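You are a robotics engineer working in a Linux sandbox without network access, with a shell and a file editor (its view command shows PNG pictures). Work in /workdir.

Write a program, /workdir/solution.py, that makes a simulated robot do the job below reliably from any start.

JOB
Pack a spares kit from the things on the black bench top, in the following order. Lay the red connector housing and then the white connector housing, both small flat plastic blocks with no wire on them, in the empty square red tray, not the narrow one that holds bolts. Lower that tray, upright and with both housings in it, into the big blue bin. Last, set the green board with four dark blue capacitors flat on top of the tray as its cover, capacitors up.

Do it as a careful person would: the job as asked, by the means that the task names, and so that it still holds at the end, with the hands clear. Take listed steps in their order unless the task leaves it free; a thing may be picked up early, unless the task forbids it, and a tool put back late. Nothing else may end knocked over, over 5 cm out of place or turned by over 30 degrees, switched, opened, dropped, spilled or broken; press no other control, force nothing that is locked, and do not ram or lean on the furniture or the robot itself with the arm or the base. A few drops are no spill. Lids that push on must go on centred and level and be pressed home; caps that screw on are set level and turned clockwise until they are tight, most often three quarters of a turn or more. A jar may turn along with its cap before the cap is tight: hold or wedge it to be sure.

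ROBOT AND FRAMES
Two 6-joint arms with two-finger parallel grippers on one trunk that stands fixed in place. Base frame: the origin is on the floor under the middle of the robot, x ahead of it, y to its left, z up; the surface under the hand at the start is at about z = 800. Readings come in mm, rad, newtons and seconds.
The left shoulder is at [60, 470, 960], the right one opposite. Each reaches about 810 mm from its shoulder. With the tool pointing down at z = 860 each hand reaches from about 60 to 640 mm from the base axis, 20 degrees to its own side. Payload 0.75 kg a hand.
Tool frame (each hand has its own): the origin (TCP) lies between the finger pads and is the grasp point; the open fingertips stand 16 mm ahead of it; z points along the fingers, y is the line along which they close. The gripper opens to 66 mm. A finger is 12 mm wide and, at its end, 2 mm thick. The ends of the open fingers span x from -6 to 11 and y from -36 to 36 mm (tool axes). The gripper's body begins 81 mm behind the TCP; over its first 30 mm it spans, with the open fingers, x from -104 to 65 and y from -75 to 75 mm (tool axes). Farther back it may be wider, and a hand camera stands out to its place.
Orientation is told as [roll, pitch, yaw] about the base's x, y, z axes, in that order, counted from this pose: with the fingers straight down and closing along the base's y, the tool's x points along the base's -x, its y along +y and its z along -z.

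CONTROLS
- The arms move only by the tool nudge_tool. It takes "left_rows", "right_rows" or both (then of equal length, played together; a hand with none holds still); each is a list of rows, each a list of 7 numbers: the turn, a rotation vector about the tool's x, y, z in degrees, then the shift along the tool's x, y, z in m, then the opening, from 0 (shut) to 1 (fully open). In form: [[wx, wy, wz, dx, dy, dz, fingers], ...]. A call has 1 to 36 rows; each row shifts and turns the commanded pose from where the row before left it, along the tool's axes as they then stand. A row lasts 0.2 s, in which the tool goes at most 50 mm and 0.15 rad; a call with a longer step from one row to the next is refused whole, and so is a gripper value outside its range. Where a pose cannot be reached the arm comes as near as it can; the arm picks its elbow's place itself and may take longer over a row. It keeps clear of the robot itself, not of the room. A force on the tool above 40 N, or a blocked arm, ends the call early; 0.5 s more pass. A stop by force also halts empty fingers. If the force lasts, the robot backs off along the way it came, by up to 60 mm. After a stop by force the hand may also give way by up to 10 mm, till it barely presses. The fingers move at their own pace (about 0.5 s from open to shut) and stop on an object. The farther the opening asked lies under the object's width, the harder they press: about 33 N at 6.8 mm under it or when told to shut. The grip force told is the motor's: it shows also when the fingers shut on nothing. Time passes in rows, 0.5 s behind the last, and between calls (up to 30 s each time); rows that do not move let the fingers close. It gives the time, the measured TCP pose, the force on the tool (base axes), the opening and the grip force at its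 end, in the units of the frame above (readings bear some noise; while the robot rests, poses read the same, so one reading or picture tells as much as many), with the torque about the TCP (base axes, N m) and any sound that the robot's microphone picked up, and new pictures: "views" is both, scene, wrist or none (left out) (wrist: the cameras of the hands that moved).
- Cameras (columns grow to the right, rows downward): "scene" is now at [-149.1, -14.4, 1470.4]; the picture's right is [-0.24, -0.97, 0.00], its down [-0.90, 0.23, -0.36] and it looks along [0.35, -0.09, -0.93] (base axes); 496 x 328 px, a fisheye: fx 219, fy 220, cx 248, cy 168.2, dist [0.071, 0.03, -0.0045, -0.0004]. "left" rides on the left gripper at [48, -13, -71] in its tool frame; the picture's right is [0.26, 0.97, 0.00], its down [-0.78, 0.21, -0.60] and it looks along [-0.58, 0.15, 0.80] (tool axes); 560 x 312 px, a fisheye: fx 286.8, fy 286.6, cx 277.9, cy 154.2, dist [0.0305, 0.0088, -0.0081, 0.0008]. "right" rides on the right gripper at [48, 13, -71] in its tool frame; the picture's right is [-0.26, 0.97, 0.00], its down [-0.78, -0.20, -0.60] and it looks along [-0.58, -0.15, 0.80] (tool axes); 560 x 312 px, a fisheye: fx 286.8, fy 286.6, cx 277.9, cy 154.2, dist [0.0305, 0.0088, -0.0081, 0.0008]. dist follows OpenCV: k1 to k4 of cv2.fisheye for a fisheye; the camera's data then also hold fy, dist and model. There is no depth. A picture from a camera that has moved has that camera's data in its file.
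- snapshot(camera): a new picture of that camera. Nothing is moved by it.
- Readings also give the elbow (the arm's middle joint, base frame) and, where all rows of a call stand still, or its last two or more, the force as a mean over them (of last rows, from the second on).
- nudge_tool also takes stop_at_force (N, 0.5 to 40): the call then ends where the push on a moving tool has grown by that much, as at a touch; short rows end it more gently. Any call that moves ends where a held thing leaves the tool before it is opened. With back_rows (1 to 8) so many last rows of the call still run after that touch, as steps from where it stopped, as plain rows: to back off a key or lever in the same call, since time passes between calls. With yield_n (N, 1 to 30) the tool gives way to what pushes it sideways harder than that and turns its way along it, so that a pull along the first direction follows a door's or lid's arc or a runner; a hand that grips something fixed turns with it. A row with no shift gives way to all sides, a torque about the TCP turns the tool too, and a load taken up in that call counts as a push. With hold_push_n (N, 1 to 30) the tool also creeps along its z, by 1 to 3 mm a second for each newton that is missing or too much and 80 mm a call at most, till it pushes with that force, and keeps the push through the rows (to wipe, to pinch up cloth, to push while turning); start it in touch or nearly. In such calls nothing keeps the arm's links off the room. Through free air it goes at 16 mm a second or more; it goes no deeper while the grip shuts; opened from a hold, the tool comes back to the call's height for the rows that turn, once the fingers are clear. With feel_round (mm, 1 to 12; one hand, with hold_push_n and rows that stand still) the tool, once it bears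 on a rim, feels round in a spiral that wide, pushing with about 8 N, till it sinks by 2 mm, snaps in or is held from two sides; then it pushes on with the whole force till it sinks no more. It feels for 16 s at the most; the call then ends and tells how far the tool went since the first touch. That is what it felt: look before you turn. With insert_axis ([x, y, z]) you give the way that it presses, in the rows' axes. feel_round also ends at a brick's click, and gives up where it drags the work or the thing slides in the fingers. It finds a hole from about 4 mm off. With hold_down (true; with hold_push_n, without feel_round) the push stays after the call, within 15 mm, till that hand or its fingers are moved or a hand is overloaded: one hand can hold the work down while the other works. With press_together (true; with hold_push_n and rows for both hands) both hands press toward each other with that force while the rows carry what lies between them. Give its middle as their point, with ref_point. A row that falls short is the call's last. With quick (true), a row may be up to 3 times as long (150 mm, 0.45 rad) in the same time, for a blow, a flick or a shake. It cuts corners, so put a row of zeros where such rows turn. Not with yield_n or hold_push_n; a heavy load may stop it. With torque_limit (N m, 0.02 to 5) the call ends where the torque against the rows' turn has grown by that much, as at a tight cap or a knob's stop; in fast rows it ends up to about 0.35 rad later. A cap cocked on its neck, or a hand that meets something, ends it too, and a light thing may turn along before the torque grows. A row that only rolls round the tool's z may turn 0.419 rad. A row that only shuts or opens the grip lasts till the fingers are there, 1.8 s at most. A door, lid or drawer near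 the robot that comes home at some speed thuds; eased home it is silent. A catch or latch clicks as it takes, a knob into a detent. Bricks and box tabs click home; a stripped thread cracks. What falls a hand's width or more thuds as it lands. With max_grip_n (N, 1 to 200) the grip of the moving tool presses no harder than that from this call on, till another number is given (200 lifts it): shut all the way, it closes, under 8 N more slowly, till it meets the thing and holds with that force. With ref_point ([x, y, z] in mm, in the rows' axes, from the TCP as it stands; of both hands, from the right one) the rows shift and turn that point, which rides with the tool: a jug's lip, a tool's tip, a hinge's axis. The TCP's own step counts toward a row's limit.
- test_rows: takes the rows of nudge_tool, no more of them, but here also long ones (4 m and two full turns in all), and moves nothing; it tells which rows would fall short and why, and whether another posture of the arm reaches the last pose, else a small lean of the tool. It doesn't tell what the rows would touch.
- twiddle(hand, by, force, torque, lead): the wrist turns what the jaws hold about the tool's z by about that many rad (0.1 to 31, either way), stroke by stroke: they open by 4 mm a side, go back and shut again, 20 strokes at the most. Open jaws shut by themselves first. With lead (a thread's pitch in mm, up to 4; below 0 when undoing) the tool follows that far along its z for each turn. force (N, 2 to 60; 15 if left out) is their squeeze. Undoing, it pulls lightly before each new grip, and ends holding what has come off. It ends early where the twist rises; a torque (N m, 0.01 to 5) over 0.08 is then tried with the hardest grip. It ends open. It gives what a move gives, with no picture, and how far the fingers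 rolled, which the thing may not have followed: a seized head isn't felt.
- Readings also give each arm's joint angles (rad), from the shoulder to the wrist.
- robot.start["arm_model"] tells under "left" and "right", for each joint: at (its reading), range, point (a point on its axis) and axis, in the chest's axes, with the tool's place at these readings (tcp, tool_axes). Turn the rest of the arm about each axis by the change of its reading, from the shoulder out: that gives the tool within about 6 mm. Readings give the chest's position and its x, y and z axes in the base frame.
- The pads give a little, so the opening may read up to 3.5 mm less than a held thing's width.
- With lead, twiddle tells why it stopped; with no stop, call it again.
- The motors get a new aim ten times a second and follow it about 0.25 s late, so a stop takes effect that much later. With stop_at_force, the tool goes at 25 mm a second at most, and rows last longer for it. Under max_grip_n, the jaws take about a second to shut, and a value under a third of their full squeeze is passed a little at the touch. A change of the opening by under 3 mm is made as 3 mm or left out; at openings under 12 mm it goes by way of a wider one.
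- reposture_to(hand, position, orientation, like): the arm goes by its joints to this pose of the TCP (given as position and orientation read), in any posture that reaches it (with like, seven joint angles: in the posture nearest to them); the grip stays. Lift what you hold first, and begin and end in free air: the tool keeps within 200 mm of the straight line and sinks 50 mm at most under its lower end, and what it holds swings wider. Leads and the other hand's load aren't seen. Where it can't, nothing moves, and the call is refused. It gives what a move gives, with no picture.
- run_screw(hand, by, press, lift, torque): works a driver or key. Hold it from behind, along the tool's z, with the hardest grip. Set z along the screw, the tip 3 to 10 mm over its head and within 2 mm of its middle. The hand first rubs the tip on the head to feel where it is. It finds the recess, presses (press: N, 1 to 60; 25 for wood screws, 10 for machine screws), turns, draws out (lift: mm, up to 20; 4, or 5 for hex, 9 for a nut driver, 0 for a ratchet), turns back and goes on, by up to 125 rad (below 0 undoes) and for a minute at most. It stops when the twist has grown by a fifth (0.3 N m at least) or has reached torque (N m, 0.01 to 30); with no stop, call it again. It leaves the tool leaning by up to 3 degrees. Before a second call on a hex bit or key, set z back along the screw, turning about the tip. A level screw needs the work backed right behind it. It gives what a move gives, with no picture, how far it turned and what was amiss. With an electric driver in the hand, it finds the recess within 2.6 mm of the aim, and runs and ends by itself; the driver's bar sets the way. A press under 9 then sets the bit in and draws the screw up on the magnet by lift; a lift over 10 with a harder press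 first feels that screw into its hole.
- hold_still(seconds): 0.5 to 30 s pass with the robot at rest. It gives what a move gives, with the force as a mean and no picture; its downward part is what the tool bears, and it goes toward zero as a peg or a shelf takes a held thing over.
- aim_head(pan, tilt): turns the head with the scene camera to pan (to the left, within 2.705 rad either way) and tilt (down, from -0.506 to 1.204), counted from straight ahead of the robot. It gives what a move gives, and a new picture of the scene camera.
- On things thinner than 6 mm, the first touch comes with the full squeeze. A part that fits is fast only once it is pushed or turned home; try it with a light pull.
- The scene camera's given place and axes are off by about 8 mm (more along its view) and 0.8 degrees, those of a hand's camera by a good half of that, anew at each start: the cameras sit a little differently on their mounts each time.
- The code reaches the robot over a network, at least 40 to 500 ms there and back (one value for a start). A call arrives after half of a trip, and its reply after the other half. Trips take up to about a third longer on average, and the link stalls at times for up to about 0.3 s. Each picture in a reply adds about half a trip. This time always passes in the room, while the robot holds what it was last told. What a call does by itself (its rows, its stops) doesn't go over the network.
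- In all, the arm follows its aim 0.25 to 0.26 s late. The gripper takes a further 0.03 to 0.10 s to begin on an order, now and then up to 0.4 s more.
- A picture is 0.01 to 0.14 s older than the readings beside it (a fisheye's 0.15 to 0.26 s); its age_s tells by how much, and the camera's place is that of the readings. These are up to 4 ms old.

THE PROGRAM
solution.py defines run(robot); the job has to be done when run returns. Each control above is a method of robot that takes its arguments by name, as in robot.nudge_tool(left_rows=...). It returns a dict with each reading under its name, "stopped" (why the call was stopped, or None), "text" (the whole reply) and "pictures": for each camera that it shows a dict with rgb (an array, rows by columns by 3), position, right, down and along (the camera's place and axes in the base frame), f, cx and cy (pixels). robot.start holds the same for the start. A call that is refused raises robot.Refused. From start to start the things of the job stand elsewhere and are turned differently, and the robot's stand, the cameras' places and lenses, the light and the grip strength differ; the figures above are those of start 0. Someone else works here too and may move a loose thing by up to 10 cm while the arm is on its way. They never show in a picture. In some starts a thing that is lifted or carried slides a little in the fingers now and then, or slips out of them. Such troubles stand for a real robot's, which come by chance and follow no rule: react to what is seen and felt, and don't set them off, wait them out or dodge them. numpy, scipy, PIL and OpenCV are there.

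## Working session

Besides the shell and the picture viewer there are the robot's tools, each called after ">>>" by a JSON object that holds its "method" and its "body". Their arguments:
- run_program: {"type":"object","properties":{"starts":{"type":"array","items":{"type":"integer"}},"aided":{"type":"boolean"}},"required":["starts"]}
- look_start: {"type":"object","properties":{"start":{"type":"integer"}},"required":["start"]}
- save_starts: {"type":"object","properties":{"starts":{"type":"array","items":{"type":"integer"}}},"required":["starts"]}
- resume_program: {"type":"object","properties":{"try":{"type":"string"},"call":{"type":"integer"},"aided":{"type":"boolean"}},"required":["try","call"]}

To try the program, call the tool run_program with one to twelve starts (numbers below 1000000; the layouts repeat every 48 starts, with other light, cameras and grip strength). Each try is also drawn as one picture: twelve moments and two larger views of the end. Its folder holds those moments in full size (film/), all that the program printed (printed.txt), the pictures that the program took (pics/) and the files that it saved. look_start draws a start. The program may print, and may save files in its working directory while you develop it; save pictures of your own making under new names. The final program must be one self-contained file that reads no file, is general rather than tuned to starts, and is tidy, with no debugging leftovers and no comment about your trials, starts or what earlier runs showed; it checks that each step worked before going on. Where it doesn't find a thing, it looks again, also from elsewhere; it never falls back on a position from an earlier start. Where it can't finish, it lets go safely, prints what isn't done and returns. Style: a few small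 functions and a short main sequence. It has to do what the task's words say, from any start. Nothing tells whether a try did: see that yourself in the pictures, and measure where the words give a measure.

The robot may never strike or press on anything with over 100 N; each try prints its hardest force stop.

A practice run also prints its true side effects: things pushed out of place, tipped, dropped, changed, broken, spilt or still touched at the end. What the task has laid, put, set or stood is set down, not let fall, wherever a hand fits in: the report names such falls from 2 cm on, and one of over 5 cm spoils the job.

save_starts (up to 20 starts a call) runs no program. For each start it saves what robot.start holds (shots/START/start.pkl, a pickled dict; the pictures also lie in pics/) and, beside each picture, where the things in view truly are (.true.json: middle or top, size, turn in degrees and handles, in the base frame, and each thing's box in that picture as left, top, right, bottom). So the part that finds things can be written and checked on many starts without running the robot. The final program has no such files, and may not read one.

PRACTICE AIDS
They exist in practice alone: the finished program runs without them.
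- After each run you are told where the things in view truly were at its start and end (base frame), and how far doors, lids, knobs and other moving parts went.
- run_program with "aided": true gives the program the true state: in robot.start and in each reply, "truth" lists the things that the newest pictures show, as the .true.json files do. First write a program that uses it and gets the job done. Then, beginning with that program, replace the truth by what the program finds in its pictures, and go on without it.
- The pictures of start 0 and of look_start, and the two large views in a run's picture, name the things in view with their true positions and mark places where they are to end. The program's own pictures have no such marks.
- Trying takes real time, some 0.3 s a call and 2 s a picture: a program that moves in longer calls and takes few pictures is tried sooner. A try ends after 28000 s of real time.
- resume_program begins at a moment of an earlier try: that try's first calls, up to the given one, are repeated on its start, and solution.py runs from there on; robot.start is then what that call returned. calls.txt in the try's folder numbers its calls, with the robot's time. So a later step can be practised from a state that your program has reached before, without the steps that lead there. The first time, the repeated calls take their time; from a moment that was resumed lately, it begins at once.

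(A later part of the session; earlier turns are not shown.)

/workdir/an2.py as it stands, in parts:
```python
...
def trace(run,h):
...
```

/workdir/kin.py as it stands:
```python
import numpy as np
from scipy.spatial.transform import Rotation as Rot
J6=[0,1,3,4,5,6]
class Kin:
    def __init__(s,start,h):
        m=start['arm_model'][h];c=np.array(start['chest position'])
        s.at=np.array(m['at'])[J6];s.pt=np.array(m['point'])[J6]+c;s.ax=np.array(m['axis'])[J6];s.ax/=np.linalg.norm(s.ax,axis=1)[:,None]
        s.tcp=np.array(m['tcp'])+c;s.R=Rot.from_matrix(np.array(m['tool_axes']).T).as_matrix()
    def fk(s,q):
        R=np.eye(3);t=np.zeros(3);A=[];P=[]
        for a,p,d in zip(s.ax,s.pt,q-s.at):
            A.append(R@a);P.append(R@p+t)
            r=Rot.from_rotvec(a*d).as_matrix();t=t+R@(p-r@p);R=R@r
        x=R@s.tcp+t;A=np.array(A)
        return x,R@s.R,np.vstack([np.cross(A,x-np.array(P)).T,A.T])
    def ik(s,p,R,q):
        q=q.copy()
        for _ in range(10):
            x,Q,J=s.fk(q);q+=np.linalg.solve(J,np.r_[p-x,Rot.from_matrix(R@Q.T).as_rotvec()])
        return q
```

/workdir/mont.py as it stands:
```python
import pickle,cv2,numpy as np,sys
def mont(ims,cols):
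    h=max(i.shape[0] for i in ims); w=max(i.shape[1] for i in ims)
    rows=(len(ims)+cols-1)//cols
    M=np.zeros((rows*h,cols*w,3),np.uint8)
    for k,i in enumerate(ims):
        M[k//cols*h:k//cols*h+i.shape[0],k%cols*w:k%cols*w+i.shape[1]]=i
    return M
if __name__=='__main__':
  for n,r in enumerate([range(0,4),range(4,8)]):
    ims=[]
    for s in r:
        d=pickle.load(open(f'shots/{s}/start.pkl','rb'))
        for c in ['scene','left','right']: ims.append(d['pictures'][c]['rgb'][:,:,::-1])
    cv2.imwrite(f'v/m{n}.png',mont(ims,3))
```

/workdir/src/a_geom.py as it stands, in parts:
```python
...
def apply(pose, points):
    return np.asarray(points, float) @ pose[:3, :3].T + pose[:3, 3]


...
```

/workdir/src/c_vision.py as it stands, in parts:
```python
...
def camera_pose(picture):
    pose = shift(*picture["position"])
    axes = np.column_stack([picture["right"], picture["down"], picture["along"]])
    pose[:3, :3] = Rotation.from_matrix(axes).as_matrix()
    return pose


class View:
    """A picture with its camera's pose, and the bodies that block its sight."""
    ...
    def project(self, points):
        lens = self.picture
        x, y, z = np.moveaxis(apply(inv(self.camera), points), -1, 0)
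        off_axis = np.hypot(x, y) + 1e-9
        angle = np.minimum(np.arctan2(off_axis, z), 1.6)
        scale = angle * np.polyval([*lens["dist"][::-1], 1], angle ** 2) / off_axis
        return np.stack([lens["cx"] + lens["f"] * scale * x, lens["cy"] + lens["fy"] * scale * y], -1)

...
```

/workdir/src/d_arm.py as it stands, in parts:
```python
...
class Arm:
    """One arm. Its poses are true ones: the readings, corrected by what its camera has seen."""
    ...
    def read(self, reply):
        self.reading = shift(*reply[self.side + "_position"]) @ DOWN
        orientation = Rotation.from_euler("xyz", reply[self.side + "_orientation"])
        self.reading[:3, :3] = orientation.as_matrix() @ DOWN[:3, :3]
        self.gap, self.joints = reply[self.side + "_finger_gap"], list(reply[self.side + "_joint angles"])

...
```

```bash
cd /workdir && cat > an3.py <<'E'
from an2 import *
import glob,os
for run in ('006_start4','007_start4','004_start1','002_start1'):
  for h in ('left','right'):
    try:T=trace(run,h)
    except Exception as e:print(run,e);continue
    print(run,h,len(T))
    for a,b in zip(T,T[1:]):
        dz=b[5]-a[5]
        if abs(dz[2])>25 and np.hypot(*dz[:2])<25:
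            sh=np.array([60,470*(1 if h=='left' else -1),960]);u=b[4]-sh;r=np.hypot(*u[:2]);u=u[:2]/r;e=b[5]-b[4]
            print('%3d dz %5.0f r %4.0f z %4.0f'%(b[0],dz[2],r,b[4][2]),'e',(b[3]-b[2])*1e3,'rad %5.1f tan %5.1f z %5.1f'%(e[:2]@u,u[0]*e[1]-u[1]*e[0],e[2]))
E
python3 an3.py; python3 - <<'E'
import pickle
for r in ('005_start1','004_start1'):
    L=pickle.load(open(f'/workdir/runs/{r}/log.pkl','rb'));print(len(L),[(type(x),str(x)[:100]) for x in L[3]])
E
```

```text
006_start4 left 11
006_start4 right 104
 13 dz   -31 r  552 z  856 e [    2.0     5.5    10.5     0.7    -5.0     0.2] rad  -2.5 tan   1.2 z  -6.1
 22 dz    45 r  544 z  853 e [   -0.6   -28.5     0.2    -6.4     1.8    -7.9] rad   2.4 tan  -1.5 z  15.5
 28 dz    52 r  545 z  868 e [    2.1   -43.9     8.0     3.6    -3.6    -2.1] rad   2.2 tan   1.9 z  21.6
 34 dz   -27 r  556 z  853 e [   -4.2    -1.6    26.4     2.8   -18.7    -7.4] rad  -3.3 tan  -1.8 z  -6.8
 52 dz    45 r  548 z  852 e [   -2.7   -39.5     0.4    -0.1     1.1    -1.1] rad   3.5 tan  -1.5 z  21.6
 58 dz    46 r  545 z  856 e [    1.5   -31.5   -11.5     4.3     9.0    -3.2] rad   4.1 tan   1.7 z  20.6
 82 dz    45 r  545 z  849 e [   -1.6   -48.1     8.1     0.7    -4.3     3.3] rad   3.5 tan  -1.0 z  24.0
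 88 dz    46 r  549 z  870 e [    0.4   -40.0     7.9     3.5    -6.8     0.9] rad   2.6 tan   0.7 z  19.7
 94 dz   -31 r  560 z  850 e [   -0.5    -1.5    21.2     3.1   -10.0    -1.9] rad  -3.4 tan   0.5 z  -5.2
107 dz    45 r  552 z  844 e [   -2.2   -41.3    -1.0     1.7    -0.1     0.6] rad   4.6 tan  -1.4 z  23.1
113 dz    55 r  556 z  878 e [   -1.5   -38.5    -3.6     0.5     2.9    -2.0] rad   3.0 tan  -1.1 z  22.5
116 dz   130 r  557 z 1021 e [   -0.2  -261.4   497.3   -33.4  -209.0   -98.4] rad  -0.1 tan   0.1 z  10.0
007_start4 left 62
114 dz   -29 r  470 z  845 e [   -1.0    -3.1    -2.2     1.8    -1.4     1.0] rad   1.4 tan   0.2 z   2.1
118 dz    44 r  460 z  859 e [   -0.5   -49.7   -18.8     2.5     4.9     1.1] rad   9.4 tan  -0.0 z  28.2
124 dz    56 r  464 z  881 e [    0.7   -42.6   -15.7    -2.0     9.1     2.3] rad   5.8 tan   0.2 z  24.3
139 dz   -29 r  452 z  851 e [    1.1    -5.7     3.9    -3.1    -6.1    -2.2] rad   0.5 tan   0.1 z   1.5
143 dz    44 r  444 z  867 e [    0.6   -44.3   -12.1    -1.6     3.5     0.4] rad   6.8 tan   0.1 z  23.0
149 dz    57 r  446 z  884 e [    0.0   -45.0   -13.6    -4.2     8.4    -3.8] rad   5.4 tan   0.9 z  23.9
007_start4 right 87
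 23 dz   -30 r  573 z  916 e [    0.4    -4.7    -3.8     0.6    -0.1     4.4] rad   0.9 tan   0.3 z   3.8
 35 dz   -30 r  488 z  918 e [   -1.0    -4.3     0.4     2.1    -5.0    -3.5] rad   1.1 tan  -0.1 z   2.0
 47 dz   -30 r  546 z  916 e [   -1.7     0.3   -13.0     3.1     7.7     3.1] rad   1.3 tan  -0.3 z   3.7
 83 dz   -26 r  548 z  922 e [   -1.1    -8.2     6.5     2.2    -6.6     3.7] rad   0.2 tan  -0.2 z   2.6
004_start1 left 0
004_start1 right 0
002_start1 [Errno 2] No such file or directory: 'runs/002_start1/log.pkl'
002_start1 [Errno 2] No such file or directory: 'runs/002_start1/log.pkl'
78 [(<class 'str'>, 'wall_m'), (<class 'tuple'>, "('left', array([ 380.,  300., 1150.]), array([[-0.45359612,  0.        ,  0.89120736],\n       [ 0.  "), (<class 'dict'>, '{\'stopped\': None, \'text\': "t: 4.9\\nleft_position: [378.7, 298.4, 1146.6]\\nleft_orientation: [-0.005,')]
48 [(<class 'str'>, 'a'), (<class 'tuple'>, "('left', array([ 317.,  246., 1000.]), array([[-1.,  0.,  0.],\n       [ 0.,  1.,  0.],\n       [ 0., "), (<class 'dict'>, '{\'stopped\': None, \'text\': "t: 3.8\\nleft_position: [317.0, 241.8, 996.2]\\nleft_orientation: [0.012, 0')]
```

```bash
cd /workdir && cat src/[a-d]_*.py > lib.py && cat > an4.py <<'E'
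from lib import *
import pickle
from mont import mont
L=pickle.load(open('runs/007_start4/log.pkl','rb'))
class R: start=L[0][2]
ims=[]
for i in (13,16,19):
    r=L[i][2];a=Arm(R,'right');a.read(r);p=r['pictures']['left'];v=View(p,camera_pose(p))
    # orthographic resample on the tool's plane facing the camera
    T=a.reading;c=(inv(T)@v.camera)[:3,3];print(c)
    g=np.arange(-130,130,.5);zz=np.arange(-200,50,.5)
    U,Z=np.meshgrid(g,zz)
    P=np.dstack([U,0*U,Z]) if abs(c[1])>abs(c[0]) else np.dstack([0*U,U,Z])
    u=v.project(apply(T,P)).astype(np.float32)
    im=cv2.remap(p['rgb'][:,:,::-1],u[...,0],u[...,1],cv2.INTER_CUBIC)
    im=(255*(im/255.)**.6).astype(np.uint8)
    for k in range(-120,121,20):
        for l in range(-200,41,20):cv2.circle(im,(int((k+130)*2),int((l+200)*2)),2 if k==0 or l==0 else 1,(0,0,255),-1)
    ims.append(im)
cv2.imwrite('v/a.png',mont(ims,3))
E
python3 an4.py
```

```text
[ 12.26092293 348.88905485 -35.3296925 ]
[ 11.96102728 348.58945549 -35.22818972]
[-347.01216515   15.06609876  -35.96206205]
```

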